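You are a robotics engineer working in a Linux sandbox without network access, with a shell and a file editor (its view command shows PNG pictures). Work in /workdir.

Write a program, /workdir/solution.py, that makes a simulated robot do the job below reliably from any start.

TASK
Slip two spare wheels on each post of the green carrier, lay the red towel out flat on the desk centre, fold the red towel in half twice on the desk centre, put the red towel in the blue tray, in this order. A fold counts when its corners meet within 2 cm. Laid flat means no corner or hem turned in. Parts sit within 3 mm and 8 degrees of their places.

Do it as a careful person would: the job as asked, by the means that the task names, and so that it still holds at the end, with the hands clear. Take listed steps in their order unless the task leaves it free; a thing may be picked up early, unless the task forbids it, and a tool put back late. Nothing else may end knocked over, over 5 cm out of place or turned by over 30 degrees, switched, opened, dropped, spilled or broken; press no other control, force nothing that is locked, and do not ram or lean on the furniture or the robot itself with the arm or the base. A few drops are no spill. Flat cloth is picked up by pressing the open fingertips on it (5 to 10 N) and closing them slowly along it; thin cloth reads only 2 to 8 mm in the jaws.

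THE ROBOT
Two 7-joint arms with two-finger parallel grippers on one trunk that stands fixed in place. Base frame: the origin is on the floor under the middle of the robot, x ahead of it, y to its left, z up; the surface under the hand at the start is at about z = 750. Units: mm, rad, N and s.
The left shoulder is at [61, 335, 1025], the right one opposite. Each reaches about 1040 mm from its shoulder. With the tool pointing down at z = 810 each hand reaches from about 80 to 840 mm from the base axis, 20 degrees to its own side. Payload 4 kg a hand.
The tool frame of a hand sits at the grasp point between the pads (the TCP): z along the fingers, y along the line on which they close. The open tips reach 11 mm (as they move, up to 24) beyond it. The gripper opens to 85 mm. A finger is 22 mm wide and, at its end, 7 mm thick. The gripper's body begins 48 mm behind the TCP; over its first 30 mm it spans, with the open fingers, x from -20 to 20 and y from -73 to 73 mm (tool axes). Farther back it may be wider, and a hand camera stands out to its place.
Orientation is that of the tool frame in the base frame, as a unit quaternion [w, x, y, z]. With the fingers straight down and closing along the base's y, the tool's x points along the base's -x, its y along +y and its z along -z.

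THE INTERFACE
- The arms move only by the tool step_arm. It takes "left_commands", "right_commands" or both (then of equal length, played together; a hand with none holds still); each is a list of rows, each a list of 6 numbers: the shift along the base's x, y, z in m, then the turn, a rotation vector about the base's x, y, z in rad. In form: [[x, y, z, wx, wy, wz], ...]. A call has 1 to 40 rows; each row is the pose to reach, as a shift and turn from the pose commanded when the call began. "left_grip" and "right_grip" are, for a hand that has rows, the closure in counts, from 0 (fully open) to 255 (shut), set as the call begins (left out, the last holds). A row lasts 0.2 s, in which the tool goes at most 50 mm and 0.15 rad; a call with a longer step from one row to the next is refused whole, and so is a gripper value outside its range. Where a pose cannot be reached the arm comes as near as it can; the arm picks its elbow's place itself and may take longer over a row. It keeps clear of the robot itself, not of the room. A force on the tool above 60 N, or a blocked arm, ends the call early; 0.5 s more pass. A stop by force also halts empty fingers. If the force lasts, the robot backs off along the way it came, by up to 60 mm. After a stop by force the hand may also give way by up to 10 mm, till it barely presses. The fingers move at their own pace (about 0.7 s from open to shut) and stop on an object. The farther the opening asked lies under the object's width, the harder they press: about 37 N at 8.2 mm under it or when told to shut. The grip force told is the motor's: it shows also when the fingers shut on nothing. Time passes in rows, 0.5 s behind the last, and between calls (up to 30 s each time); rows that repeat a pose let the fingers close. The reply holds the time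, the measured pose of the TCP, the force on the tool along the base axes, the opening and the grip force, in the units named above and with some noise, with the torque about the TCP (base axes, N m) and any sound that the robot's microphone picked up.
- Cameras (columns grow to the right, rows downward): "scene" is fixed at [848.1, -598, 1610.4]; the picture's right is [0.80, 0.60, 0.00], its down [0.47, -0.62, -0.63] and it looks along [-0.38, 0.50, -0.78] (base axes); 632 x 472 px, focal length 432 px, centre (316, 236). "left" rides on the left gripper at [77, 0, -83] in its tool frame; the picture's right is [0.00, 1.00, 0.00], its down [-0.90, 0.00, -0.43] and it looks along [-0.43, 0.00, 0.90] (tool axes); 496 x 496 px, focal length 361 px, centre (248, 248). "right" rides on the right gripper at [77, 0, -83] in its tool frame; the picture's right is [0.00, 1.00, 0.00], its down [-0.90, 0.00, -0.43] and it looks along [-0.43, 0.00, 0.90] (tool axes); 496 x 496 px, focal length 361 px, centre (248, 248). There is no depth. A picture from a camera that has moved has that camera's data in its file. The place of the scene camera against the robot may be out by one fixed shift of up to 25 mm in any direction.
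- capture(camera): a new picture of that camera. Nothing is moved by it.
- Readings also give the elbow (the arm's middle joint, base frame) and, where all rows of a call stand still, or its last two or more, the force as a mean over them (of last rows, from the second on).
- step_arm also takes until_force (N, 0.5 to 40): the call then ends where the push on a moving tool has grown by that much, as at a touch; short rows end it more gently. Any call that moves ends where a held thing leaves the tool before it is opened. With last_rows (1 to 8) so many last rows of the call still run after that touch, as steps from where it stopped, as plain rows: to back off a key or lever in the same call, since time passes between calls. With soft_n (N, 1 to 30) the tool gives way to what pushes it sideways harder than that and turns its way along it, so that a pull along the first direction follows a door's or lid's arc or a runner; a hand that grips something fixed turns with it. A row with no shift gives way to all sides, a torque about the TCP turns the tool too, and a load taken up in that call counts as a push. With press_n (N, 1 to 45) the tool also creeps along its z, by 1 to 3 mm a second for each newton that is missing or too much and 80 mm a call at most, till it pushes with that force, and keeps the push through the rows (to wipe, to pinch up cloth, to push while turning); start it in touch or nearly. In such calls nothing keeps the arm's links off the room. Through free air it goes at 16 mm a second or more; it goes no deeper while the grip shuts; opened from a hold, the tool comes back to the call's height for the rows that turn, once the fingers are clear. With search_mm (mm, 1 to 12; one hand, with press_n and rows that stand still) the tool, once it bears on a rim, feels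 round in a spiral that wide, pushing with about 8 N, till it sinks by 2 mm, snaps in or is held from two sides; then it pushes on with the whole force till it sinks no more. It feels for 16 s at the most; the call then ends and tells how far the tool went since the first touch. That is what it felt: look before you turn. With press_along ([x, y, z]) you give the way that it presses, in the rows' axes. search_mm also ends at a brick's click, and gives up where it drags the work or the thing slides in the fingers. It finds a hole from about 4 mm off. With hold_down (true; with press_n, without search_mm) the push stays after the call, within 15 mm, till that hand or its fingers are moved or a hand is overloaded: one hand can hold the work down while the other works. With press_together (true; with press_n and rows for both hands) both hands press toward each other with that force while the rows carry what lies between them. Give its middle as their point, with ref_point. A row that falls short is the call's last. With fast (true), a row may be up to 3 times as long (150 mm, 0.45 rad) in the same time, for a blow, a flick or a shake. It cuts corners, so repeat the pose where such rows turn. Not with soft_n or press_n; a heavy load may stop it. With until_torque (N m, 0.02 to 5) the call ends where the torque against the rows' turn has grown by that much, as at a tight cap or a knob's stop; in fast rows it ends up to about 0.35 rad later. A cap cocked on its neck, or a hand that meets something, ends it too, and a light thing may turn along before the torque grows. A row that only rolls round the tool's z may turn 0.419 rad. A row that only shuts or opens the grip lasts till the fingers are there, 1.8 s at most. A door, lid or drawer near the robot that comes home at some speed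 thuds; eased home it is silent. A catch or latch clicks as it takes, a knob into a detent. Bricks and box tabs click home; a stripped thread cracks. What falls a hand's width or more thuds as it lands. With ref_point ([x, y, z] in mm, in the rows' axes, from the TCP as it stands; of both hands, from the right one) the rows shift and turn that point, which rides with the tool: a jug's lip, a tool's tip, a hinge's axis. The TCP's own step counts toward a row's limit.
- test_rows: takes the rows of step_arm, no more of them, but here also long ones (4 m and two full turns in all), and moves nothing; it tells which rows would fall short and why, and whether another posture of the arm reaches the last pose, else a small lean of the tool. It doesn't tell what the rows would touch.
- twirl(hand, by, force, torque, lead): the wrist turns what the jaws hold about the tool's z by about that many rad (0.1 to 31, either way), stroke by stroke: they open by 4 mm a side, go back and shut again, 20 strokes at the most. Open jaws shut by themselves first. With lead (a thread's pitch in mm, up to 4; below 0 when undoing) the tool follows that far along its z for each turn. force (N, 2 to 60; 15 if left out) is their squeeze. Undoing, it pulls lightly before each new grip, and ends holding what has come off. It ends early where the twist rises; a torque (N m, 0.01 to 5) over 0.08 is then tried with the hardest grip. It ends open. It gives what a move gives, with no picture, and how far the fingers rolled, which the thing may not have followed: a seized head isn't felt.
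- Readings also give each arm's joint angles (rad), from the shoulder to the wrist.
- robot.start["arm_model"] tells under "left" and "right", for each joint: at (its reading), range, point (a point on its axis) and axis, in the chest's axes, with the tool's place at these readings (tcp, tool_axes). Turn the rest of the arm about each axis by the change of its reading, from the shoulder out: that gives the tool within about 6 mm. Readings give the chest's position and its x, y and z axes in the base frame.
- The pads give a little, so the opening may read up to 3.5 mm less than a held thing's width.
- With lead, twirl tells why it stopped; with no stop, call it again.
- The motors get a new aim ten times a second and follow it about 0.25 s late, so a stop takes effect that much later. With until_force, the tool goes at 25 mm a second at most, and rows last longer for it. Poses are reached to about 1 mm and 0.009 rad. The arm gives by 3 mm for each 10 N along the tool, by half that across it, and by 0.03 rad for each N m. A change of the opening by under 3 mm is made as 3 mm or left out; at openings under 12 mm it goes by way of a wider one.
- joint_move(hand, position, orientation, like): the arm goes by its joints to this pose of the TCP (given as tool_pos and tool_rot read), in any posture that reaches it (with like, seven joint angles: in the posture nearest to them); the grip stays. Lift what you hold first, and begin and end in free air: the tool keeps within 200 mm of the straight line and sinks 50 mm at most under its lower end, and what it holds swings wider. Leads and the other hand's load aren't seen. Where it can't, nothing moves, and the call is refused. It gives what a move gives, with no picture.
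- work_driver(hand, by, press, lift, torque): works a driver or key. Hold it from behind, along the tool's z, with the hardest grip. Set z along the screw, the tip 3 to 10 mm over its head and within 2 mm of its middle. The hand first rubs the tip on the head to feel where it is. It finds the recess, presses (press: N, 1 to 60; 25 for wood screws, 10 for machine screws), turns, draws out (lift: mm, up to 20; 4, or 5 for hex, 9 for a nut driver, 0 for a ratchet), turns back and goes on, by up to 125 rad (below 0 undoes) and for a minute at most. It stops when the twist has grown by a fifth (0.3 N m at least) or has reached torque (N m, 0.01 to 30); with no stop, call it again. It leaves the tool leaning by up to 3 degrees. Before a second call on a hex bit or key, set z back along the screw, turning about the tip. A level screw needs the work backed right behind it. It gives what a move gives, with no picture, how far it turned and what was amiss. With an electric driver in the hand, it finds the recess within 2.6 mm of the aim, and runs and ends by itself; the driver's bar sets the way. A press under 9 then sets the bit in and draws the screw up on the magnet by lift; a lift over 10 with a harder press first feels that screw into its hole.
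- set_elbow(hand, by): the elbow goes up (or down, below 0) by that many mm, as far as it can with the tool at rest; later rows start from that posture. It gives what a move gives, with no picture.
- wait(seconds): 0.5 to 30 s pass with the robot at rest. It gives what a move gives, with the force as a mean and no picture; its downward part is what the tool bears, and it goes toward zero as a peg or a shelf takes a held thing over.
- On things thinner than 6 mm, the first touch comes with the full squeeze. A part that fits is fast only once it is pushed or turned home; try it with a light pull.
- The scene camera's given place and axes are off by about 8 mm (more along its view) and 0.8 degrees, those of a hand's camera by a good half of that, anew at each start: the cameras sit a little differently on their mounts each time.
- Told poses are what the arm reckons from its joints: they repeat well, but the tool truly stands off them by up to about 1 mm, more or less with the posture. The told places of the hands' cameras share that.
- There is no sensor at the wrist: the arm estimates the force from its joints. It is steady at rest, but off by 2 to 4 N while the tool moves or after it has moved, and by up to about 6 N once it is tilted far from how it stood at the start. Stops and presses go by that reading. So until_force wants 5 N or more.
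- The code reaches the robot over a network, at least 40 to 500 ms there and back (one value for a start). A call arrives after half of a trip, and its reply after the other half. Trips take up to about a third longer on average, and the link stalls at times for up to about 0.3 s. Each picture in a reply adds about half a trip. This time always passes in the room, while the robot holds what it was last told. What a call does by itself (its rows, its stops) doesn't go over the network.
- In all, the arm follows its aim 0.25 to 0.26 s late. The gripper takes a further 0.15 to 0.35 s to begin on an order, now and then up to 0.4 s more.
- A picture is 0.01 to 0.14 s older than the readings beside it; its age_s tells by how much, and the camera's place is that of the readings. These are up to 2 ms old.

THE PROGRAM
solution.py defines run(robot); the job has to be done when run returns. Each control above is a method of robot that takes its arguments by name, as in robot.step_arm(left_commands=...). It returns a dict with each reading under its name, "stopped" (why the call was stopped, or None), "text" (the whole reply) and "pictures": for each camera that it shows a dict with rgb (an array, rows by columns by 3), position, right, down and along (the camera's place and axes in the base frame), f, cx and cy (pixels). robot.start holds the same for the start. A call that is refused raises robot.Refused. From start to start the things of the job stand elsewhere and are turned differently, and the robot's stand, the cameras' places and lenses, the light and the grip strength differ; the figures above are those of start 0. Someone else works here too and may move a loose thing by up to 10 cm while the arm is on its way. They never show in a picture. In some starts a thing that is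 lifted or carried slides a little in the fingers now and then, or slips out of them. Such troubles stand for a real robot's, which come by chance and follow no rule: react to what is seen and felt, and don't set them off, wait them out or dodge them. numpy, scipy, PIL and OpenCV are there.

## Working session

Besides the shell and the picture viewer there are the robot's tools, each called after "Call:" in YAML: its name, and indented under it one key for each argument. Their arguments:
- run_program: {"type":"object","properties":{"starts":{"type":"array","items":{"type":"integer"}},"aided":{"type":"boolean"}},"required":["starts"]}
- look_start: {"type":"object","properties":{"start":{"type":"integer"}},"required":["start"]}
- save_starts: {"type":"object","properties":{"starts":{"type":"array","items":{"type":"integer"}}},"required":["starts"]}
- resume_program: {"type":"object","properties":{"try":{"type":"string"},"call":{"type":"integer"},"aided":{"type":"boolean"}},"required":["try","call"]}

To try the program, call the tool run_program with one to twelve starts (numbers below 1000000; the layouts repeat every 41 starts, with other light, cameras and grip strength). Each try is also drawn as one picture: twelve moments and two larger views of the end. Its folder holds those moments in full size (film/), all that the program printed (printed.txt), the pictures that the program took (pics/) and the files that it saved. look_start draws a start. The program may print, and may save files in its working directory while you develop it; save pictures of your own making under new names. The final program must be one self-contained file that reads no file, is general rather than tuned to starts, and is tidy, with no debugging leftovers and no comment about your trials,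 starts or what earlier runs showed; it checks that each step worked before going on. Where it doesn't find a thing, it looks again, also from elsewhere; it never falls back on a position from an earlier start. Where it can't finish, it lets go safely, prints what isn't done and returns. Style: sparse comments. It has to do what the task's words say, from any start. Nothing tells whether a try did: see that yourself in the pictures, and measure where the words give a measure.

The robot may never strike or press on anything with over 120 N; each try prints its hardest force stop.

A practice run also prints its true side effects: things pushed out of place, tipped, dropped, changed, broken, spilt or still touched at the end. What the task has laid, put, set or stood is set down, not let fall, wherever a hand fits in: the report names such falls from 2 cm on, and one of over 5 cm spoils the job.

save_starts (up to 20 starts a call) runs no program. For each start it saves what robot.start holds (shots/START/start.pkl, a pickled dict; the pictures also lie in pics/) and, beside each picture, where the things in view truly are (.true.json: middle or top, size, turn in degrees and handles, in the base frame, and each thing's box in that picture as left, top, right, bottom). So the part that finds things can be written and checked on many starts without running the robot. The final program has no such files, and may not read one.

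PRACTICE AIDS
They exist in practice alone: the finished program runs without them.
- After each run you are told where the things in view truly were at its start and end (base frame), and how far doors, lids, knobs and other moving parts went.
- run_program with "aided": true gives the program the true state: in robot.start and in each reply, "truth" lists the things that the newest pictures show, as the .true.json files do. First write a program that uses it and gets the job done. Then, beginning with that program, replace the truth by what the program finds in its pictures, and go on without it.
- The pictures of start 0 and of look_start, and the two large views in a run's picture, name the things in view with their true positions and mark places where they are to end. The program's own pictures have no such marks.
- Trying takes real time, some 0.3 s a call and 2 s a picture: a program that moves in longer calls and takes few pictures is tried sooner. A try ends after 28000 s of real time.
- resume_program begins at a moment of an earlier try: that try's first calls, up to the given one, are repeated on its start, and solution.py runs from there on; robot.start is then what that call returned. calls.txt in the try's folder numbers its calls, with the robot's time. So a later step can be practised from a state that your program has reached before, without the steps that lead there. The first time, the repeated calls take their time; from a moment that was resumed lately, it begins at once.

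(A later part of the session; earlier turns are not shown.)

```bash
cd /workdir; cat src/60_towel.py
```

```text
# ---------------------------------------------------------------- handling the towel

PINCH_OPENING = 36.
LEAST_REACH = 330.
PRESS = {'press_n': 7, 'press_along': [0, 0, -1]}
SMOOTH = {**PRESS, 'press_n': 5}
Grip = namedtuple('Grip', 'point turn side cost')


def touching(point, turn, opening, height=0.):
    """The tool's place when its lowest fingertip is this high over a point of the desk."""
    x, y, z = np.moveaxis(turn.as_matrix(), -1, 0)
    return at(point, DESK + height + 11 * abs(x[..., 2]) + (opening / 2 + 7) * abs(y[..., 2])) - z * tip_length(opening)


def leaning(direction, degrees):
    """The turn that makes fingers which point down lean toward a direction."""
    return Rot.from_rotvec(-np.radians(degrees) * at(left_of(direction), 0))


def nearest_hand(point):
    return min(HANDS, key=lambda hand: norm(point - SHOULDER[hand][:2]))


def wrapped(degrees):
    return (degrees + 180) % 360 - 180


def least_tilt(hand, side, points, least=0):
    """The least tilt toward a side with which a hand reaches these points of the desk."""
    return next((t for t in range(least, 56, 2) if stretch(hand, at(points, DESK + 25), pointing(side, t)).max() < FAR - 15), 56)


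def in_order(corners, along):
    """Four corners as [[near left, near right], [far left, far right]], seen along a direction."""
    pairs = corners[np.argsort(corners @ along)].reshape(2, 2, 2)
    return np.array([pair[np.argsort(-pair @ left_of(along))] for pair in pairs])


class Desk:
    """The desk's free lane: u runs from the front edge away from the robot, v to the left of the lane's middle."""

    def __init__(self, edge, away, carrier, heap):
        self.origin, self.away, self.leftward, self.heading = edge, away, left_of(away), heading(away)
        self.carrier, self.heap, self.tray = carrier, heap, None

    def put_tray(self, middle, along):
        self.tray = middle, along * np.sign(along @ self.away)
        right, left = self.uv(self.carrier.corners())[:, 1].max(), self.uv(self.tray_rim())[:, 1].min()
        centre = np.median([right + 240, left - 215, self.uv(self.heap)[1] - 10])
        self.origin = self.spot(0, np.clip(centre, right + 190, left - 180) if left - right > 370 else (left + right) / 2)[:2]

    def spot(self, u, v=0., z=DESK):
        return at(self.origin + u * self.away + v * self.leftward, z)

    def uv(self, points):
        return (np.asarray(points)[..., :2] - self.origin) @ np.array([self.away, self.leftward]).T

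    def limit(self, hand, v):
        """How far up the lane a leaning hand reaches."""
        shoulder = self.uv(SHOULDER[hand])
        return shoulder[0] + np.sqrt(max(935 ** 2 - (v - shoulder[1]) ** 2, 0))

    def tray_rim(self):
        middle, along = self.tray
        corners = middle + np.array([[1, 1], [-1, 1], [-1, -1], [1, -1], [1, 1]]) * (TRAY / 2 + 2) @ [along, left_of(along)]
        return at(np.concatenate([np.linspace(a, b, 32) for a, b in zip(corners, corners[1:])]), DESK + 30)

    def obstacles(self):
        stacks = [Wheel(self.carrier.on_post(post, h), UP).circle(TYRE)[::4] for post in (0, 1) for h in (10, 35, 60)]
        return np.concatenate([self.tray_rim(), self.tray_rim() - 18 * UP, self.carrier.corners(), *stacks])


class Laundry:
    def __init__(self, rig, carrier):
        self.rig, self.carrier = rig, carrier
        self.desk = self.middle = self.view = self.bearer = self.crosswise = self.covered = None
        self.missed, self.tried = [], []

    def overhead(self, target, distance, side=None, hand='right'):
        pose = viewpoint(hand, at(target, DESK), distance, bearing(hand, target) if side is None else side, 25, 8 * (distance > 300))
        self.rig.travel({**{other: parking(other) for other in HANDS}, hand: pose}, grip=85, hold=2)
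        self.rig.unwind()
        self.view = self.rig.look(hand)
        return self.view

    def survey(self):
        """Find the towel and the desk's front edge."""
        away, views = unit(self.carrier.top[:2]), []
        self.middle, whole = self.carrier.top[:2] + 300 * left_of(away) - 80 * away, False
        for back, aside in ((90, 0), (0, 60), (150, -60), (50, 200), (0, -160), (200, 100), (-120, 0)):
            away = unit(self.middle)
            views.append(self.overhead(self.middle - back * away + aside * left_of(away), 540, heading(away)))
            towel = Towel(views[-1], self.middle)
            if towel.found and not whole:
                self.middle, whole = towel.middle, towel.whole
            edge = whole and front_edge(views, np.array([self.middle, self.carrier.top[:2]]))
            LOG('survey', edge, whole, self.middle)
            if edge:
                self.desk = Desk(*edge, self.carrier, self.middle)
                return
        raise GiveUp("the desk's edge was not found" if whole else 'the towel was not found')

    def find_tray(self):
        desk = self.desk
        guess = desk.tray[0] if desk.tray else desk.spot(140, desk.uv(desk.heap)[1] + 320)[:2]
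        for ahead, aside in ((0, 0), (0, 110), (0, -110), (120, 0), (-100, 0), (0, 240)):
            tray = spot_tray(self.overhead(guess + ahead * desk.away + aside * desk.leftward, 540))
            if tray:
                desk.put_tray(*tray)
                LOG('tray', tray, 'desk', desk.heading, desk.spot(205))
                return
        raise GiveUp('the tray was not found')

    def see(self, shape):
        """The towel, seen whole from above."""
        for distance, back, aside in ((500, 0, 0), (540, 0, 0), (580, 40, 0), (580, 0, 150), (580, 0, -150), (580, 150, 0)):
            target = self.middle - back * self.desk.away + aside * self.desk.leftward
            view = self.overhead(target, distance, self.desk.heading, self.bearer if norm(target - self.desk.tray[0]) < 130 else 'right')
            towel = Towel(view, self.middle, DESK + shape.height)
            if towel.found:
                self.middle = towel.middle
                if towel.whole:
                    return towel
        raise GiveUp('the towel could not be seen whole')

    def pinch(self, grips, opening=PINCH_OPENING, least=2.3, thick=0., inward=np.zeros(2)):
        """Press the open fingertips on the cloth and close them. At a thick edge the hand rolls, so that both tips bear."""
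        def rolled(hand, width):
            return leaning(inward, np.degrees(np.arcsin(thick / (max(width, 13) + 7)))) * grips[hand][1]

        def poses(height):
            return {hand: (touching(grips[hand][0], rolled(hand, opening), opening, height), rolled(hand, opening)) for hand in grips}

        rig = self.rig
        rig.travel({**{hand: parking(hand) for hand in HANDS}, **poses(110)}, grip=opening)
        rig.move(poses(30), pace=25, hold=1)
        if any(norm(rig.place(hand) - place) > 14 for hand, (place, _) in poses(30).items()):
            LOG('verdict: not reached', {hand: rig.place(hand) - place for hand, (place, _) in poses(30).items()})
            self.missed += [grips[hand][0] for hand in grips]
            self.let_go(grips)
            return False
        rig.move(poses(6), pace=5, hold=1, until_force=10)
        rig.stay(grips, hold=5, **PRESS)
        for width in (*np.arange(opening - 10, 15, -10), 0):
            rig.move({hand: (rig.place(hand), rolled(hand, width)) for hand in grips}, hold=2, grip=width, **PRESS)
        LOG('pinch', {hand: (grips[hand][0], self.tips(hand), rig.opening(hand)) for hand in grips})
        rig.shift({hand: 26 * UP for hand in grips}, pace=13)
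        LOG('pinched', {hand: rig.opening(hand) for hand in grips})
        held = self.holding(grips, least)
        if len(held) < len(grips):
            self.missed += [grips[hand][0] for hand in grips if hand not in held]
            rig.shift({hand: -18 * UP for hand in grips}, pace=10)
            self.let_go(grips)
        return len(held) == len(grips)

    def holding(self, hands, least=1.2):
        return [hand for hand in hands if least < self.rig.opening(hand) < 30]

    def tips(self, hand):
        return self.rig.place(hand) + self.rig.turn(hand).apply(24 * UP)

    def carry(self, ways, pace):
        """Lead the fingertips through lists of (point, turn). Returns whether all hands still hold the cloth."""
        poses = {hand: [reaching(hand, *step) for step in way] for hand, way in ways.items()}
        LOG('room', self.rig.room(poses))
        for _ in range(3):
            if not self.rig.follow(poses, pace=pace):
                break
            hand = next(iter(poses))
            done = np.argmin([norm(self.rig.place(hand) - place) for place, _ in poses[hand]])
            poses = {hand: way[done:] for hand, way in poses.items()}
        return len(self.holding(ways)) == len(ways)

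    def let_go(self, hands, opening=40, away=np.zeros(2)):
        self.rig.stay(hands, grip=opening)
        self.carry({hand: [(self.tips(hand) + at(away, z), self.rig.turn(hand)) for z in (45, 100)] for hand in hands}, 25)

    def corner_grips(self, hand, tip, first):
        """The best ways to take a tip; first tells whether the hem follows it counter-clockwise."""
        desk, sign = self.desk, OUTWARD[hand]
        swings, tilts, deeper = (a.ravel() for a in np.meshgrid(np.arange(-90, 136, 15), np.arange(-20, 61, 10), (0, 12, 30)))
        sides = heading(tip.inward) + 15 * np.round((bearing(hand, tip.point) + sign * swings - heading(tip.inward)) / 15)
        turns = Rot.from_euler('ZYX', np.stack([sides, -tilts, 180 + 0 * tilts], 1), degrees=True)
        facing, misses = toward(sides) @ tip.inward, sum(norm(tip.point - p) < 45 for p in self.missed)
        points = tip.point + tip.inward * (16 + 13 * abs(facing) + deeper + 6 * misses)[:, None]
        points += toward(sides) * (np.clip(tilts / 15, -1, 1) * np.where(tilts * facing > 0, 9, 4))[:, None]
        places = touching(points, turns, PINCH_OPENING)
        reach = stretch(hand, places, turns)
        room = (norm(balls(places, turns)[:, :, None] - desk.obstacles()) - HAND_BALLS[:, 3:]).min((1, 2))
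        final = sign * wrapped(sides - heading(tip.inward) + (45 if first else -45) - sign * 90)
        eased = np.clip(final, *((75, 100) if first == (hand == 'left') else (-10, 100)))
        outer = desk.uv(points)[:, 0] - 20 * abs(toward(sides + 90) @ desk.away)
        cost = (abs(tilts) / 80 + deeper / 40 + abs(final - eased) / 70 + 2.5 * np.maximum(abs(facing) - .75, 0) + 9 * (room < 4)
                + np.maximum(12 - room, 0) / 16 + np.maximum(np.maximum(reach - FAR + 8, NEAR - reach), 0) / 8 + np.maximum(-outer, 0) / 10)
        return [Grip(points[i], turns[i], desk.heading + sign * eased[i], cost[i]) for i in np.argsort(cost)[:40]]

    def repeats(self, grips):
        """How often the towel has been taken at about these places before."""
        return sum(len(points) == len(grips) and all(norm(points - grip.point).min() < 60 for grip in grips.values()) for points in self.tried)

    def choose(self, towel):
        """Grips for both hands at the ends of a short hem, or else for one hand at a corner."""
        tips, options = sorted(towel.tips(), key=lambda tip: -tip.score)[:7], []
        worth = {tip.index: tip.score - .15 * sum(norm(tip.point - p) < 45 for p in self.missed) ** 2 for tip in tips}
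        ways = {(hand, tip.index, first): self.corner_grips(hand, tip, first) for hand in HANDS for tip in tips for first in (True, False)}
        for (a, b), (first, second) in itertools.product(itertools.permutations(tips, 2), (HANDS, HANDS[::-1])):
            hem, grips = towel.hem_score(a, b), {first: ways[first, a.index, True], second: ways[second, b.index, False]}
            if hem > .05 and norm(a.point - b.point) > 110:
                left, right = (np.array([balls(touching(g.point, g.turn, PINCH_OPENING), g.turn) for g in grips[hand]]) for hand in HANDS)
                cost = np.add.outer(*([g.cost for g in grips[hand]] for hand in HANDS)) + np.maximum(20 - gap(left[:, None], right), 0) / 6
                i, j = np.unravel_index(cost.argmin(), cost.shape)
                best = {'left': grips['left'][i], 'right': grips['right'][j]}
                crossed = max(between(best['left'].point - best['right'].point, toward(90)) - 90, 0)
                options.append((worth[a.index] + worth[b.index] + hem - .5 * cost.min() - crossed / 20, best))
        for tip, hand in itertools.product(tips, HANDS):
            grip = min(ways[hand, tip.index, True][0], ways[hand, tip.index, False][0], key=lambda g: g.cost)
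            options.append((worth[tip.index] + .3 - grip.cost - 9 * (self.desk.limit(hand, 0) < LEAST_REACH), {hand: grip}))
        options = [(score - .35 * self.repeats(grips) ** 2, grips) for score, grips in options if score > -2]
        if not options:
            raise GiveUp('no corner of the towel can be taken')
        grips = max(options, key=lambda o: o[0])[1]
        self.tried.append(np.array([grip.point for grip in grips.values()]))
        LOG('choose', [round(o[0], 2) for o in sorted(options, key=lambda o: -o[0])[:4]], {h: (g.point, g.turn.as_euler('ZYX', degrees=True)[:2], g.side, g.cost) for h, g in grips.items()})
        return grips

    def upright(self, hand, side):
        return leaning(self.desk.leftward, -7 * OUTWARD[hand]) * pointing(side)

    def hang(self, grips):
        """Lift the towel clear of the desk and pull the held hem taut. Returns the hands' distance."""
        rig, desk = self.rig, self.desk
        start = {hand: self.tips(hand)[:2] for hand in grips}
        middle, line = np.mean(list(start.values()), 0), start['left'] - start['right'] if len(grips) > 1 else np.zeros(2)
        span, ways = np.clip(norm(line), 185, 200) * (len(grips) > 1), {hand: [] for hand in grips}
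        for part, z in ((.1, 880), (.4, 990), (.7, 1080), (1, 1150)):
            half = toward(heading(line) + part * wrapped(desk.heading + 90 - heading(line))) * (norm(line) + part * (span - norm(line))) / 2
            for hand, grip in grips.items():
                a, b = (lean_and_side(hand, rig.place(hand), turn) for turn in (rig.turn(hand), self.upright(hand, grip.side)))
                point = middle + part * (desk.spot(70)[:2] - middle) + OUTWARD[hand] * half
                ways[hand].append((at(point, z), turn_of(a + part * (b - a))))
        if not self.carry(ways, 30) or len(grips) < 2:
            return span
        rig.stay(grips, hold=1)
        rig.shift({hand: at(desk.leftward * OUTWARD[hand] * (300 - span) / 2, 0) for hand in HANDS}, pace=2.5, until_force=5)
        LOG('taut', norm(self.tips('left') - self.tips('right')), [(rig.opening(h), rig.state[h + '_ft_force']) for h in HANDS])
        return norm(self.tips('left') - self.tips('right')) - 5

    def shake_out(self, grips):
        """Hang the towel and lay it down again. A hand that has a fold instead of a corner lets go first."""
        rig, span = self.rig, self.hang(grips)
        thin, thick = sorted(HANDS, key=rig.opening)
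        if len(self.holding(grips)) == 2 and len(self.tried) > 2 and span < 205 and rig.opening(thin) < 5.2 < 6.5 < rig.opening(thick):
            rig.stay([thick], grip=40)
            rig.move({thick: parking(thick)})
            grips, span = {thin: grips[thin]}, 0
            LOG('verdict: fold let go')
        if len(grips) == 1:
            grips = {hand: grip._replace(side=self.desk.heading + OUTWARD[hand] * (0, 45, 90)[len(self.tried) % 3]) for hand, grip in grips.items()}
            self.tried.append(self.desk.spot(385)[None, :2])
        self.lay(grips, span)

    def lay(self, grips, span):
        """Draw the hanging towel onto the desk; over the front edge if both hands hold it."""
        def draw(hands, pace, steps, limit=400.):
            self.carry({hand: [(desk.spot(min(u, limit, 391 - 19 * abs(toward(grips[hand].side) @ desk.leftward)), OUTWARD[hand] * span / 2, z),
                                self.upright(hand, grips[hand].side)) for u, z in steps] for hand in hands}, pace)

        desk, steps = self.desk, ((30, 1130), (130, 990), (280, 830), (300, 776))
        limits = {hand: desk.limit(hand, OUTWARD[hand] * span / 2) for hand in grips}
        short = [hand for hand in grips if limits[hand] < LEAST_REACH]
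        if len(self.holding(grips)) == 2:
            draw(grips, 45, ((-35, 1150), (-35, 900)))
            steps = (40, 800), (240, 776)
        draw(grips, 25, steps, min(limits.values()))
        LOG('laid', [self.rig.opening(h) for h in grips], limits)
        if self.holding(short):
            self.slide_up(*sorted(HANDS, key=lambda hand: hand not in short))
        else:
            draw([hand for hand in grips if hand not in short], 25, [(400, 761)])
            self.let_go(grips)
        self.middle, self.missed = desk.spot(205)[:2], []

    def slide_up(self, holder, hand):
        """While the hand that reaches no farther keeps its corner, press on the hem's middle; then slide the towel up the lane."""
        rig, desk, turn = self.rig, self.desk, pointing(self.desk.heading)
        u = desk.uv(self.tips(holder))[0]
        self.let_go([hand])
        view = rig.look_from(hand, (touching(desk.spot(u - 20, -20), turn, 76, 110), turn), grip=76)
        towel = Towel(view, desk.spot(u))
        hem = [a for a, b in desk.uv(towel.outline) if abs(b) < 10] if towel.found else []
        LOG('hem', u, max(hem, default=0))
        point = desk.spot(max(max(hem, default=u) - 25, 20))
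        rig.move({hand: (touching(point, turn, 76, 25), turn)}, pace=25, hold=1)
        rig.move({hand: (touching(point, turn, 76, 4), turn)}, pace=5, until_force=10)
        rig.stay([hand], hold=4, hold_down=True, **PRESS)
        self.let_go([holder])
        rig.move({holder: parking(holder)})
        rig.shift({hand: desk.spot(376) - point}, pace=14, hold=1, **PRESS)
        self.let_go([hand], 76)

    def well_placed(self, towel):
        near, far = self.desk.uv(in_order(towel.corners(), self.desk.away))
        room = norm(towel.outline[:, None] - self.desk.obstacles()[:, :2]).min()
        LOG('placed', near.ravel(), far.ravel(), room)
        return (near[:, 0].min() > 7 and far[:, 0].max() < 440 and abs(near + far)[:, 1].max() < 440 and room > 6
                and abs(heading((far - near).mean(0))) < 12 and norm(far - near).min() > 350)

    def spread(self):
        """Hang and lay the towel till it lies flat along the lane."""
        self.tried = []
        for _ in range(24):
            towel = self.see(FLAT)
            if towel.has(FLAT) and self.well_placed(towel):
                LOGPIC(self.rig, self.view, towel)
                return towel
            grips = self.choose(towel)
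            LOGPIC(self.rig, self.view, towel, {h: (at(g.point, 0), g.turn) for h, g in grips.items()})
            if self.pinch(grips):
                self.shake_out(grips)
        raise GiveUp('the towel does not lie flat')

    def corner_seen(self, view, guess, outward, level=DESK + 3):
        """The towel's outermost point near a guess."""
        towel = Towel(view, guess, level)
        close = towel.outline[norm(towel.outline - guess) < 45] if towel.found else []
        return close[(close @ outward).argmax()] if len(close) else guess

    def match_cameras(self, corner, outward, turn):
        """Correct the left camera on a corner that the right one has measured."""
        rig = self.rig
        rig.travel({'left': reaching('left', at(corner, DESK + 90), turn), 'right': parking('right')}, hold=2)
        view = rig.look('left')
        miss, ray = at(corner - self.corner_seen(view, corner, outward), 0), unit(at(corner, DESK) - view.place)
        if norm(miss) < 18:
            rig.errors['left'][:3] += (miss - ray * (miss @ ray)) @ view.axes
        LOG('matched', miss, rig.errors['left'])

    def plan_folds(self):
        """Choose the hand that will carry the towel, and fold crosswise first where a hand falls short of the lane's end."""
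        self.find_tray()
        self.bearer = nearest_hand(self.desk.tray[0])
        self.crosswise = min(self.desk.limit(hand, OUTWARD[hand] * HEM / 2) for hand in HANDS) < LEAST_REACH or P['cross']

    def frame(self, towel):
        """The corners near and far along the first fold's way, that way, and the second fold's way."""
        first, second = (self.desk.away, OUTWARD[self.bearer] * self.desk.leftward)[::-1 if self.crosswise else 1]
        near, far = in_order(towel.corners(), first)
        along = unit((far - near).mean(0))
        LOG('frame', along, left_of(along) * np.sign(left_of(along) @ second))
        return near, far, along, left_of(along) * np.sign(left_of(along) @ second)

    def first_fold(self, towel):
        """Take two corners, draw the towel within reach, and lay them on the other two."""
        near, far, along, aside = self.frame(towel)
        outward, scale = np.outer([1, -1], left_of(along)), norm(far - near).mean() / SIDE
        hands = min(itertools.permutations(HANDS), key=lambda order: norm(near - [SHOULDER[hand][:2] for hand in order]).max())
        turns, points = [pointing(heading(way)) for way in outward], near + 14 * along - 16 * outward
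        pull = np.clip(norm(far.mean(0)) - 700, 20, self.desk.uv(far)[:, 0].min() - 230)
        if self.crosswise:
            turns, pull = [pointing(heading(aside), least_tilt(hand, heading(aside), [near[k], far[k]])) for k, hand in enumerate(hands)], 50
        k = hands.index('left')
        self.match_cameras(self.corner_seen(self.view, near[k], outward[k] - along), outward[k] - along, turns[k])
        if not self.pinch(dict(zip(hands, zip(points, turns))), least=3.3):
            return False
        start, far, span = points - pull * along, far - (pull + 18) * along, norm(points[0] - points[1]) - P['slack']
        for stage in ((0, 36), (.225, 126), (.5, 150), (.7, 116)), ((.9, 55), (1, 0)):
            # The upper layer lies a little aside, since the second fold gives it the shorter way.
            end = far.mean(0) + P['shift'] * aside + np.outer([.5, -.5], unit(far[0] - far[1])) * span
            end -= np.outer(P['aim'] - P['skew'] * outward @ aside, along)
            self.carry({hand: [(at(start[k] + part * (end[k] - start[k]), DESK + max(scale * z, 26)), leaning(-outward[k], 5) * turns[k])
                               for part, z in stage] for k, hand in enumerate(hands)}, 28)
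            if stage[-1][0] < 1:
                LOG('fold1 guess', far.ravel())
                far = np.array([self.corner_seen(self.rig.look(hand), far[k], along + outward[k]) for k, hand in enumerate(hands)])
                along = -left_of(unit(far[0] - far[1]))
                LOG('fold1 seen', far.ravel())
        self.let_go(HANDS, 26)
        self.middle = far.mean(0) - scale * SIDE / 4 * along
        return True

    def second_fold(self, towel):
        """Take one end, with one hand behind the other if there is room, and lay it on the other end."""
        near, far, along, aside = self.frame(towel)
        (source, target), backward, side = np.argsort(far @ aside), unit(near - far), heading(along)
        length = norm(far[0] - far[1])
        tilts = {hand: least_tilt(hand, side, np.array([far[source] - 96 * aside, far[target] - 30 * aside]) - 13 * along, 16) for hand in HANDS}
        outer, inner = sorted(HANDS, key=lambda hand: (tilts[hand], norm(self.middle - SHOULDER[hand][:2])))
        backs = {outer: P['back']} if self.crosswise else {outer: 13, inner: 158}
        turns = {outer: pointing(side, min(tilts[outer], 44)), inner: pointing(side, min(tilts[outer], 44) + 17)}
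        starts = {hand: far[source] + back * backward[source] + 19 * aside for hand, back in backs.items()}
        if not self.pinch({hand: (starts[hand], turns[hand]) for hand in backs}, 56, 5.5, 6, aside):
            return False
        corner = far[target] - 8 * aside
        for stage in ((.1, 10), (.3, 44), (.5, 60), (.7, 50)), ((.85, 28), (.95, 10)), ((1, 0),), ((1, 0),):
            ends = {hand: corner + (back - P['fore']) * backward[target] - P['over'] * aside for hand, back in backs.items()}
            self.carry({hand: [(at(starts[hand] + part * (ends[hand] - starts[hand]), DESK + 36 + z * (length - 100) / 180),
                                leaning(aside, 16 * (1 - part)) * turns[hand]) for part, z in stage] for hand in backs}, 20)
            LOG('fold2 guess', corner)
            corner = self.corner_seen(self.rig.look(outer), corner, along + aside, DESK + 11)
            LOG('fold2 seen', corner, {h: self.tips(h) for h in HANDS})
        self.let_go(backs, 34)
        self.covered = corner - 7 * aside
        self.middle = corner - length / 4 * aside - norm(far - near).mean() / 2 * along
        return True

    def stow(self, towel):
        """Take all layers beside the four corners, draw the towel into the tray with the rest trailing, and smooth the pinch out."""
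        near, far, along, aside = self.frame(towel)
        self.find_tray()
        rig, hand, (tray, lengthwise) = self.rig, self.bearer, self.desk.tray
        point = far[(far @ aside).argmax()] - P['a'] * along - P['b'] * aside
        if not self.pinch({hand: (point, reaching(hand, at(point, 760), pointing(heading(along)))[1])}, 76, 14.5):
            return False
        spin, offset = heading(lengthwise) - heading(aside if self.crosswise else along), point - np.mean([near, far], (0, 1))
        offset, turn = norm(offset) * toward(heading(offset) + spin), pointing(heading(along) + spin)
        for origin, pace, steps in ((point, 25, ((15, 60), (58, 116), (97, 250))), (tray + offset, 25, ((160, 250),)),
                                    (tray + offset, 15, ((160, 194), (136, 151), (78, 107), (39, 58), (10, 50), (0, 40)))):
            if not self.carry({hand: [(at(origin - back * unit(offset), DESK + z), turn) for back, z in steps]}, pace):
                self.let_go([hand], 76)
                self.middle = self.tips(hand)[:2]
                return False
        rig.shift({hand: -24 * UP}, pace=6, until_force=8)
        rig.stay([hand], hold=4, **SMOOTH)
        LOG('pressed', self.tips(hand), rig.opening(hand))
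        for width in range(28, 77, 12):
            rig.stay([hand], hold=2, grip=width, **SMOOTH)
        self.let_go([hand], 76)
        self.middle = tray
        return True

    def corner_gap(self, towel, shape):
        """How far apart the corners lie that a fold has brought together, measured from close above."""
        near, far, along, aside = self.frame(towel)
        ends = [(far[k], sign * aside) for k, sign in zip(np.argsort(-far @ aside), (1, -1))][:2 if shape in (HALVED, STRIP) else 1]
        gaps = []
        for corner, outward in ends:
            view = self.overhead(corner - 10 * along - 5 * outward, 270, heading(along), nearest_hand(corner))
            corners = layer_corners(view, corner, *((outward, along) if self.crosswise else (along, outward)), DESK + shape.height + 4)
            LOG('closeup', 'desk tray'.split()[shape is STOWED] if len(ends) == 1 else 'half', corner, corners is not None and (corners - corners[0]) @ np.array([along, aside]).T)
            if corners is None:
                return np.inf
            if shape is QUARTERED:
                LOG('covered', (self.covered - corners[0]) @ np.array([along, aside]).T)
            gaps.append(norm(corners[:, None] - corners).max())
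            if shape is QUARTERED:
                gaps.append(norm(corners - self.covered).max() - 2)
        LOG('verdict gap', np.round(gaps))
        return max(gaps)

    def lies(self, shape, slack):
        """The towel, if it has this shape and its corners meet."""
        towel = self.see(shape)
        LOGPIC(self.rig, self.view, towel)
        LOG({HALVED: 'first_fold', STRIP: 'first_fold', QUARTERED: 'second_fold', STOWED: 'stow'}[shape], True, in_order(towel.corners(), self.desk.away).ravel(), *[f(in_order(towel.corners(), self.desk.away)) for f in (lambda c: norm(c[1] - c[0]), lambda c: norm(c[:, 0] - c[:, 1]))])
        return towel if towel.has(shape) and self.corner_gap(towel, shape) <= slack else None

    def in_tray(self, towel):
        """Whether the towel lies within the tray's rim."""
        self.find_tray()
        middle, along = self.desk.tray
        LOG('verdict in tray', abs((towel.outline - middle) @ np.array([along, left_of(along)]).T).max(0).round())
        return np.all(abs((towel.outline - middle) @ np.array([along, left_of(along)]).T) < TRAY / 2)

    def attempt(self, slack):
        """Spread, fold and stow the towel. Returns the first step that did not come out well, or None."""
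        self.plan_folds()
        for name, step, shape in (('first fold', self.first_fold, STRIP if self.crosswise else HALVED),
                                  ('second fold', self.second_fold, QUARTERED), ('stowing', self.stow, STOWED)):
            towel = self.spread() if step == self.first_fold else towel
            done = step(towel)
            LOG(step.__name__, False) if not done else None
            towel = done and self.lies(shape, slack + 2 * (step == self.first_fold))
            if not towel:
                return name
        return None if self.in_tray(towel) else name

    def run(self):
        self.survey()
        for slack in P['slacks']:
            failed = self.attempt(slack)
            if not failed:
                return
        raise GiveUp(f'the {failed} did not come out neatly')
```

```bash
cd /workdir; cat src/00_head.py src/05_log.py src/10_view.py src/30_cloth.py
```

```text
"""Mounts four wheels on the carrier, then flattens the towel, folds it twice and puts it in the tray."""
import itertools
from collections import namedtuple
from functools import partial

import cv2
import numpy as np
from scipy import ndimage
from scipy.optimize import least_squares
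from scipy.spatial.transform import Rotation as Rot

HANDS = ('left', 'right')
SHOULDER = {'left': np.array([61., 335., 1025.]), 'right': np.array([61., -335., 1025.])}
UP = np.array([0., 0., 1.])
DESK = 750.
LENS_AT, LENS_ALONG = np.array([77., 0., -83.]), np.array([-.43, 0., .903])


class GiveUp(Exception):
    """A step could not be finished."""


def unit(v):
    v = np.asarray(v, float)
    return v / np.maximum(np.linalg.norm(v, axis=-1, keepdims=True), 1e-9)


def norm(v):
    return np.linalg.norm(v, axis=-1)


def at(xy, z):
    xy = np.asarray(xy, float)[..., :2]
    return np.concatenate([xy, np.broadcast_to(z, xy.shape[:-1])[..., None]], -1)


def cross2(a, b):
    return a[..., 0] * b[..., 1] - a[..., 1] * b[..., 0]


def left_of(v):
    return np.stack([-v[..., 1], v[..., 0]], -1)


def heading(v):
    return float(np.degrees(np.arctan2(v[1], v[0])))


def toward(degrees):
    return np.stack([np.cos(np.radians(degrees)), np.sin(np.radians(degrees))], -1)


def between(a, b):
    return float(np.degrees(np.arccos(np.clip(unit(a) @ unit(b), -1, 1))))


def swing(a, b):
    """The shortest rotation that takes direction a to direction b."""
    return Rot.from_rotvec(unit(np.cross(a, b)) * np.radians(between(a, b)))


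def tip_length(opening):
    return np.interp(opening, [0, 20, 45, 65, 85], [24, 23.5, 21, 17, 11])


np.set_printoptions(precision=2, suppress=True, linewidth=200)


def LOG(*a):
    import re
    with open('log.txt', 'a') as f:
        print(re.sub(r'(\.\d\d)\d+', r'\1', ' '.join(str(x) for x in a).replace('array', '').replace('np.float64', '')), file=f)


def LOGPIC(rig, view, t, marks=()):
    im = t.plan.warp(view, view.rgb, 753).copy()
    P = lambda p: tuple(np.round(t.plan.cells(p)).astype(int))
    if t.found:
        cv2.polylines(im, [np.round(t.plan.cells(t.outline)).astype(np.int32)], True, (0, 160, 255), 1)
        for k in t.tips():
            cv2.circle(im, P(k.point), int(2 + 10 * k.score), (0, 200, 0), 1)
    for th in rig.state.get('truth', []):
        if th['name'] == 'red towel':
            for c in th['own_corners']:
                cv2.circle(im, P(np.array(c)), 3, (0, 0, 255), -1)
    for hand, (p, r) in dict(marks).items():
        y = r.apply([0, 18, 0])
        cv2.line(im, P(p - y), P(p + y), (255, 255, 0) if hand == 'left' else (0, 0, 0), 3)
        cv2.line(im, P(p), P(p + r.apply([40, 0, 0])), (255, 255, 0) if hand == 'left' else (0, 0, 0), 1)
    c = np.round(t.plan.cells(t.middle)) if t.found else (420, 420)
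    im = cv2.getRectSubPix(im, (540, 540), (float(c[0]), float(c[1])))
    cv2.imwrite('plan_%05d.jpg' % (10 * rig.state['clock']), np.ascontiguousarray(im.transpose(1, 0, 2)[::-1, ::-1, ::-1]))
# ---------------------------------------------------------------- cameras

class View:
    """A picture with its camera's place, corrected by the mount's error (shift in mm, turn in rad)."""

    def __init__(self, picture, error=np.zeros(6)):
        self.rgb = np.ascontiguousarray(np.asarray(picture['rgb'])[..., :3], np.uint8)
        self.f = float(picture['f'])
        self.centre = np.array([picture['cx'], picture['cy']], float) - .5
        axes = np.array([picture['right'], picture['down'], picture['along']], float).T
        self.told = np.array(picture['position'], float), Rot.from_matrix(axes).as_matrix()
        self.clear = np.ones(self.rgb.shape[:2], np.uint8)
        self.correct(error)

    def correct(self, error):
        place, axes = self.told
        self.place = place + axes @ error[:3]
        self.axes = axes @ Rot.from_rotvec(error[3:]).as_matrix()

    def project(self, points):
        q = (np.asarray(points, float) - self.place) @ self.axes
        return self.centre + self.f * q[..., :2] / np.maximum(q[..., 2:], 1.)

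    def rays(self, pixels):
        return unit(at((np.asarray(pixels, float) - self.centre) / self.f, 1.) @ self.axes.T)

    def on_level(self, pixels, z):
        rays = self.rays(pixels)
        return self.place + rays * (z - self.place[2]) / np.minimum(rays[..., 2:], -1e-3)

    def inside(self, pixels, margin=3):
        size = np.array(self.rgb.shape[1::-1])
        return np.all((pixels >= margin) & (pixels <= size - 1 - margin), -1)

    def hide_fingers(self, place, turn, opening):
        gap = opening / 2 - 1.5
        for side in (-1, 1):
            for box in (((-13, 13), (gap, gap + 11), (-30, tip_length(opening) + 2)), ((-21, 21), (gap, gap + 32), (-55, -22)),
                        ((-21, 21), (0, 75), (-60, -47))):
                corners = place + turn.apply(np.array(list(itertools.product(*box))) * [1, side, 1])
                cv2.fillConvexPoly(self.clear, cv2.convexHull(self.project(corners).clip(-3000, 3000).astype(np.int32)), 0)

    def size_of(self, mm, point):
        return mm * self.f / max((point - self.place) @ self.axes[:, 2], 1.)


def sample(image, pixels):
    return ndimage.map_coordinates(image, [pixels[..., 1], pixels[..., 0]], order=1, mode='nearest', output=float)


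def triangulate(places, rays, track):
    across = np.eye(3) - rays[:, :, None] * rays[:, None, :]
    a, b = np.zeros((track.max() + 1, 3, 3)), np.zeros((track.max() + 1, 3))
    np.add.at(a, track, across)
    np.add.at(b, track, np.einsum('nij,nj->ni', across, places))
    return np.linalg.solve(a + 1e-9 * np.eye(3), b[..., None])[..., 0]


class Plan:
    """A square grid on the desk, seen from above."""

    def __init__(self, middle, half, step=1.):
        self.origin, self.step, self.n = np.asarray(middle, float)[:2] - half, step, int(2 * half / step)

    def places(self, cells):
        return self.origin + np.asarray(cells, float) * self.step

    def cells(self, places):
        return (np.asarray(places, float)[..., :2] - self.origin) / self.step

    def grid(self):
        return self.places(np.stack(np.meshgrid(np.arange(self.n), np.arange(self.n)), -1))

    def warp(self, view, image, z):
        pixels = view.project(at(self.grid(), z)).astype(np.float32)
        return cv2.remap(image, pixels, None, cv2.INTER_LINEAR)


def feature_tracks(views, middle):
    """Rows of (track, view, column, row) for marks on the desk that three or more views share."""
    plan, level, flat, clear = Plan(middle, 300, .75), DESK + 12, [], []
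    for view in views:
        grey = np.log(plan.warp(view, view.rgb[..., 1], level).astype(np.float32) + 25)
        flat.append(np.clip(128 + 200 * (cv2.GaussianBlur(grey, (0, 0), 1.2) - cv2.GaussianBlur(grey, (0, 0), 7)), 0, 255).astype(np.uint8))
        clear.append(cv2.erode(plan.warp(view, view.clear, level), np.ones((21, 21))))
    marks = cv2.goodFeaturesToTrack(flat[0], 300, .02, 8, mask=clear[0], blockSize=7)
    if marks is None:
        return np.zeros((0, 4))
    rows, count = [], np.zeros(len(marks))
    for n, view in enumerate(views):
        there, found, _ = cv2.calcOpticalFlowPyrLK(flat[0], flat[n], marks, None, winSize=(17, 17), maxLevel=3)
        back = cv2.calcOpticalFlowPyrLK(flat[n], flat[0], there, None, winSize=(17, 17), maxLevel=3)[0]
        good = (found[:, 0] > 0) & (norm(back - marks)[:, 0] < .4) & (sample(clear[n], there[:, 0]) > .5)
        for k in np.flatnonzero(good):
            a, b = (cv2.getRectSubPix(im, (15, 15), tuple(map(float, p[k, 0]))) for im, p in ((flat[0], marks), (flat[n], there)))
            if cv2.matchTemplate(a, b, cv2.TM_CCOEFF_NORMED)[0, 0] > .85:
                rows.append((k, n, *view.project(at(plan.places(there[k, 0]), level))))
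                count[k] += 1
    return np.array([r for r in rows if count[r[0]] >= 3]).reshape(-1, 4)


def mount_error(views, middle):
    """The error of a hand camera's mount that makes its views agree, or None."""
    rows = feature_tracks(views, middle)

    def misses(error):
        places, rays, seen = np.zeros((len(rows), 3)), np.zeros((len(rows), 3)), np.zeros((len(rows), 2))
        for n, view in enumerate(views):
            view.correct(error)
            places[index == n], rays[index == n] = view.place, view.rays(rows[index == n, 2:])
        points = triangulate(places, rays, track)[track]
        for n, view in enumerate(views):
            seen[index == n] = view.project(points[index == n])
        return seen - rows[:, 2:]

    error, spread = np.zeros(6), np.array([5, 5, 5, .005, .005, .005])
    for limit in (3., 1.5, 1., 1.):
        if len(set(rows[:, 0])) < 12:
            return None
        track, index = np.unique(rows[:, 0], return_inverse=True)[1], rows[:, 1]
        error = least_squares(lambda e: np.append(misses(e), .4 * e / spread), error, x_scale=spread,
                              loss='cauchy', f_scale=limit / 2).x
        rows = rows[~np.isin(track, track[norm(misses(error)) > limit])]
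    return error


# ---------------------------------------------------------------- desk, tray and towel in pictures

HEM, SIDE = 280., 390.
TRAY = np.array([260., 200.])
Tip = namedtuple('Tip', 'index point inward score')
Shape = namedtuple('Shape', 'height sides slack notch area')
FLAT = Shape(3, (HEM, HEM, SIDE, SIDE), 16, 7, 103700)
HALVED = Shape(10, (188, 191, 280, 284), 13, 14, 51000)
STRIP = Shape(10, (133, 136, 390, 397), 13, 14, 50000)
QUARTERED = Shape(18, (132, 144, 193, 198), 12, 12, 25000)
STOWED = Shape(22, (130, 140, 193, 198), 18, 16, 24000)


def disc(radius):
    return cv2.getStructuringElement(cv2.MORPH_ELLIPSE, (2 * int(radius) + 1,) * 2)


def largest_patch(mask):
    outlines = cv2.findContours(mask.astype(np.uint8), cv2.RETR_EXTERNAL, cv2.CHAIN_APPROX_NONE)[0]
    return max(outlines, key=cv2.contourArea)[:, 0] if outlines else np.zeros((0, 2), np.int32)


def fit_line(points):
    line = cv2.fitLine(np.asarray(points, np.float32), cv2.DIST_HUBER, 0, .01, .01).ravel().astype(float)
    return line[2:], line[:2]


def meet(first, second):
    (p, a), (q, b) = first, second
    return p + a * cross2(q - p, b) / (cross2(a, b) or 1e-9)


def step_edges(view):
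    """Places at desk level where the picture turns sharply brighter, and in which direction."""
    grey = cv2.GaussianBlur(np.uint8(100 * np.log(view.rgb.min(2) / 25. + 1)), (0, 0), 1)
    rows, columns = np.nonzero((cv2.Canny(grey, 25, 50, L2gradient=True) > 0) & (cv2.erode(view.clear, disc(4)) > 0))
    pixels, slope = np.stack([columns, rows], 1), np.stack(np.gradient(grey.astype(float))[::-1], -1)[rows, columns]
    places = view.on_level(pixels, DESK)[:, :2]
    return places, left_of(unit(view.on_level(pixels + left_of(unit(slope)), DESK)[:, :2] - places))


def front_edge(views, things):
    """A point on the line before these things on which two views agree, and the direction away from the robot; or None."""
    edges, best = [step_edges(view) for view in views], (80, None, None)
    for away in toward(np.arange(-50, 50, .4) + heading(things[0])) if len(views) > 1 else ():
        facing = [places[brighter @ away > .94] for places, brighter in edges]
        depths = np.arange(-340, -40, 2.) + min(things @ away)
        votes = np.sort([np.convolve(np.histogram(p @ away, depths)[0], np.ones(3), 'same') for p in facing], 0)[-2]
        if votes.max() > best[0]:
            points = np.concatenate(facing)
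            best = votes.max(), points[abs(points @ away - depths[votes.argmax()] - 1) < 6], away
    if best[1] is None:
        return None
    point, along = fit_line(best[1])
    return point, left_of(along) * np.sign(left_of(along) @ best[2])


def spot_tray(view):
    """The tray's middle and long direction, or None unless its four sides are in view."""
    red, green, blue = cv2.split(cv2.GaussianBlur(view.rgb.astype(np.float32), (0, 0), 1))
    mask = cv2.morphologyEx((blue - red > .12 * blue + 4).astype(np.uint8), cv2.MORPH_OPEN, disc(1))
    patches = [view.on_level(outline[:, 0], DESK + 28)[:, :2].astype(np.float32)
               for outline in cv2.findContours(mask, cv2.RETR_EXTERNAL, cv2.CHAIN_APPROX_NONE)[0]
               if len(outline) > 100 and view.inside(outline[:, 0]).all()]
    for points in patches + [np.concatenate(pair) for pair in itertools.combinations(patches, 2)]:
        middle, (a, b), angle = cv2.minAreaRect(points)
        if np.all(abs([max(a, b), min(a, b)] - TRAY - 5) < 15):
            return np.array(middle), toward(angle + 90 * (a < b))
    return None


def redness(view):
    red, green, blue = cv2.split(cv2.GaussianBlur(view.rgb.astype(np.float32), (0, 0), .6))
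    return (red - green) / (red + 12) - .8 * np.maximum(green - blue, 0) / (red + 12)


class Towel:
    """The towel's outline on the desk, counter-clockwise in steps of 2 mm, and its stripes."""

    def __init__(self, view, middle, level=DESK + 3):
        self.plan = plan = Plan(middle, 420, 1.)
        red = plan.warp(view, redness(view), level) > .27
        red = cv2.morphologyEx(red.astype(np.uint8), cv2.MORPH_OPEN, disc(2))
        outline = largest_patch(cv2.morphologyEx(red, cv2.MORPH_CLOSE, disc(17)))
        self.mask = cv2.fillPoly(np.zeros_like(red), [outline], 1) if len(outline) else 0 * red
        self.area = float(self.mask.sum())
        self.found = self.area > 6000
        if not self.found:
            return
        self.light = plan.warp(view, view.rgb[..., 0], level).astype(np.float32)
        green = plan.warp(view, view.rgb[..., 1], level)
        stripes = (self.mask > red) & (green > 1.5 * np.median(green[red > 0]))
        self.stripes = cv2.morphologyEx(stripes.astype(np.uint8), cv2.MORPH_OPEN, disc(3))
        self.whole = not (cv2.dilate(self.mask, disc(4)) > plan.warp(view, view.clear, level)).any()
        self.middle = plan.places(np.argwhere(self.mask).mean(0)[::-1])
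        points = ndimage.gaussian_filter1d(plan.places(outline), 1.5, axis=0, mode='wrap')
        if cross2(points, np.roll(points, -1, 0)).sum() < 0:
            points = points[::-1]
        run = np.append(0, np.cumsum(norm(np.diff(points, axis=0))))
        self.outline = np.stack([np.interp(np.arange(0, run[-1], 2), run, p) for p in points.T], 1)
        self.to_stripe = cv2.distanceTransform(1 - self.stripes, cv2.DIST_L2, 3)

    def value(self, image, places):
        return sample(image, self.plan.cells(places))

    def bend(self, span):
        """By how many degrees the outline turns left within span mm of each of its points."""
        back, ahead = self.outline - np.roll(self.outline, span // 2, 0), np.roll(self.outline, -span // 2, 0) - self.outline
        return np.degrees(np.arctan2(cross2(back, ahead), (back * ahead).sum(1)))

    def tips(self):
        """The outline's points that may be corners, each with a score of about 1 for a true one."""
        sharp, mid, wide = self.bend(8), self.bend(20), self.bend(44)
        peaks = np.flatnonzero((mid == ndimage.maximum_filter1d(mid, 21, mode='wrap')) & (mid > 22))
        shade = np.hypot(*np.gradient(cv2.GaussianBlur(np.log(self.light + 10), (0, 0), 1.5)))
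        tips = []
        for i in peaks:
            point, edges = self.outline[i], unit(self.outline.take([i - 12, i + 12], 0, mode='wrap') - self.outline[i])
            inward = unit(left_of(edges[1] - edges[0]))
            patch = point + (np.arange(14, 46, 4)[:, None, None] * toward(heading(inward) + np.arange(-24, 25, 8))).reshape(-1, 2)
            pointed = np.clip((sharp.take(range(i - 2, i + 3), mode='wrap').max() - 25) / 35, 0, 1)
            square = 2 * np.exp(-((mid[i] - 85) / 30) ** 2) + np.exp(-((wide[i] - 88) / 30) ** 2)
            plain = np.clip((self.value(self.to_stripe, point[None])[0] - 20) / 40, 0, 1)
            smooth = np.clip(1.5 - self.value(shade, patch).mean() / .015, 0, 1)
            tips.append(Tip(i, point, inward, (pointed + square + plain + smooth) / 6))
        return tips

    def hem_score(self, a, b):
        """How much the outline from tip a to tip b looks like a short hem."""
        way = self.outline.take(range(a.index, b.index + len(self.outline) * (b.index < a.index)), 0, mode='wrap')
        length, gap = 2 * len(way), self.value(self.to_stripe, way)
        return (np.interp(length, [100, 200, 255, 295, 340, 420], [0, .6, 1, 1, .4, 0])
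                * np.interp(np.percentile(gap, 5), [3, 15, 50], [.15, .6, 1]))

    def quad(self):
        """The four corners, counter-clockwise, of the straight sides that fit the outline best."""
        corners = cv2.boxPoints(cv2.minAreaRect(self.outline.astype(np.float32))).astype(float)
        if cross2(corners[1] - corners[0], corners[2] - corners[1]) < 0:
            corners = corners[::-1]
        for _ in range(2):
            sides = np.roll(corners, -1, 0) - corners
            nearest = abs(cross2(unit(sides), self.outline[:, None] - corners)).argmin(1)
            if np.bincount(nearest, minlength=4).min() < 10:
                break
            lines = [fit_line(self.outline[nearest == k]) for k in range(4)]
            corners = np.array([meet(lines[k - 1], lines[k]) for k in range(4)])
        return corners

    def corner_near(self, guess, ahead, back):
        """Where the edges that run from about guess in these two directions meet."""
        lines = []
        for along in (ahead, back):
            offset = self.outline - guess
            on = (abs(offset @ along - 34) < 26) & (abs(cross2(along, offset)) < 16)
            if on.sum() < 8:
                return guess
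            point, direction = fit_line(self.outline[on])
            lines.append((point, direction if abs(direction @ along) > .95 else along))
        return meet(*lines)

    def corners(self):
        quad = self.quad()
        return np.array([self.corner_near(quad[k], unit(quad[(k + 1) % 4] - quad[k]), unit(quad[k - 1] - quad[k])) for k in range(4)])

    def has(self, shape):
        """Whether the outline is a full rectangle of this shape."""
        corners = self.corners()
        sides = np.sort(norm(np.roll(corners, -1, 0) - corners))
        notch = max(norm(self.outline - corner).min() for corner in corners)
        LOG('shape', shape.height, sides, notch, self.area)
        return abs(sides - shape.sides).max() <= shape.slack and notch <= shape.notch and self.area >= shape.area

    def outer_corners(self, corner, to_hem, to_side):
        """The corners of any layers that stand out near a corner."""
        close = self.outline[norm(self.outline - corner) < 55]
        return [close[(close @ (a * to_hem + b * to_side)).argmax()] for a, b in ((3, 1), (1, 1), (1, 2))] if len(close) else []


def inmost_edge(view, level, corner, outward, lengthwise):
    """The inmost sharp line that runs beside a corner, as a point and a direction."""
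    depths, runs, slopes = np.arange(-40, 16, .5), np.arange(-32, -5, 1.), np.arange(-.4, .41, .04)
    points = corner + (depths[:, None] + slopes[:, None, None] * runs)[..., None] * outward + runs[:, None] * lengthwise
    light = np.stack([sample(np.log(view.rgb[..., k] + 20.), view.project(at(points, level))) for k in (0, 1)])
    sharp = np.subtract(*(ndimage.gaussian_filter(light, (0, 0, blur, 1.5), (0, 0, 1, 0)) for blur in (1.6, 5)))
    sharp = np.maximum(*(np.percentile(sign * sharp, 25, 3) for sign in (1, -1))).max(0)
    strength = sharp.max(0)
    peaks = np.flatnonzero((strength >= min(.011, strength.max())) & (strength == ndimage.maximum_filter1d(strength, 15)))
    return corner + depths[peaks[0]] * outward, unit(lengthwise + slopes[sharp[:, peaks[0]].argmax()] * outward)


def layer_corners(view, corner, to_hem, to_side, level):
    """The corners of a folded towel's layers that show from straight above, the uppermost one last."""
    towel = Towel(view, corner, level)
    outer = towel.outer_corners(corner, to_hem, to_side) if towel.found else []
    if not outer:
        return None
    top = outer[1]
    for _ in range(2):
        side = inmost_edge(view, level, top, to_side, to_hem)
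        top = meet(side, inmost_edge(view, level, side[0], to_hem, to_side))
    return np.array([*outer, top])
```

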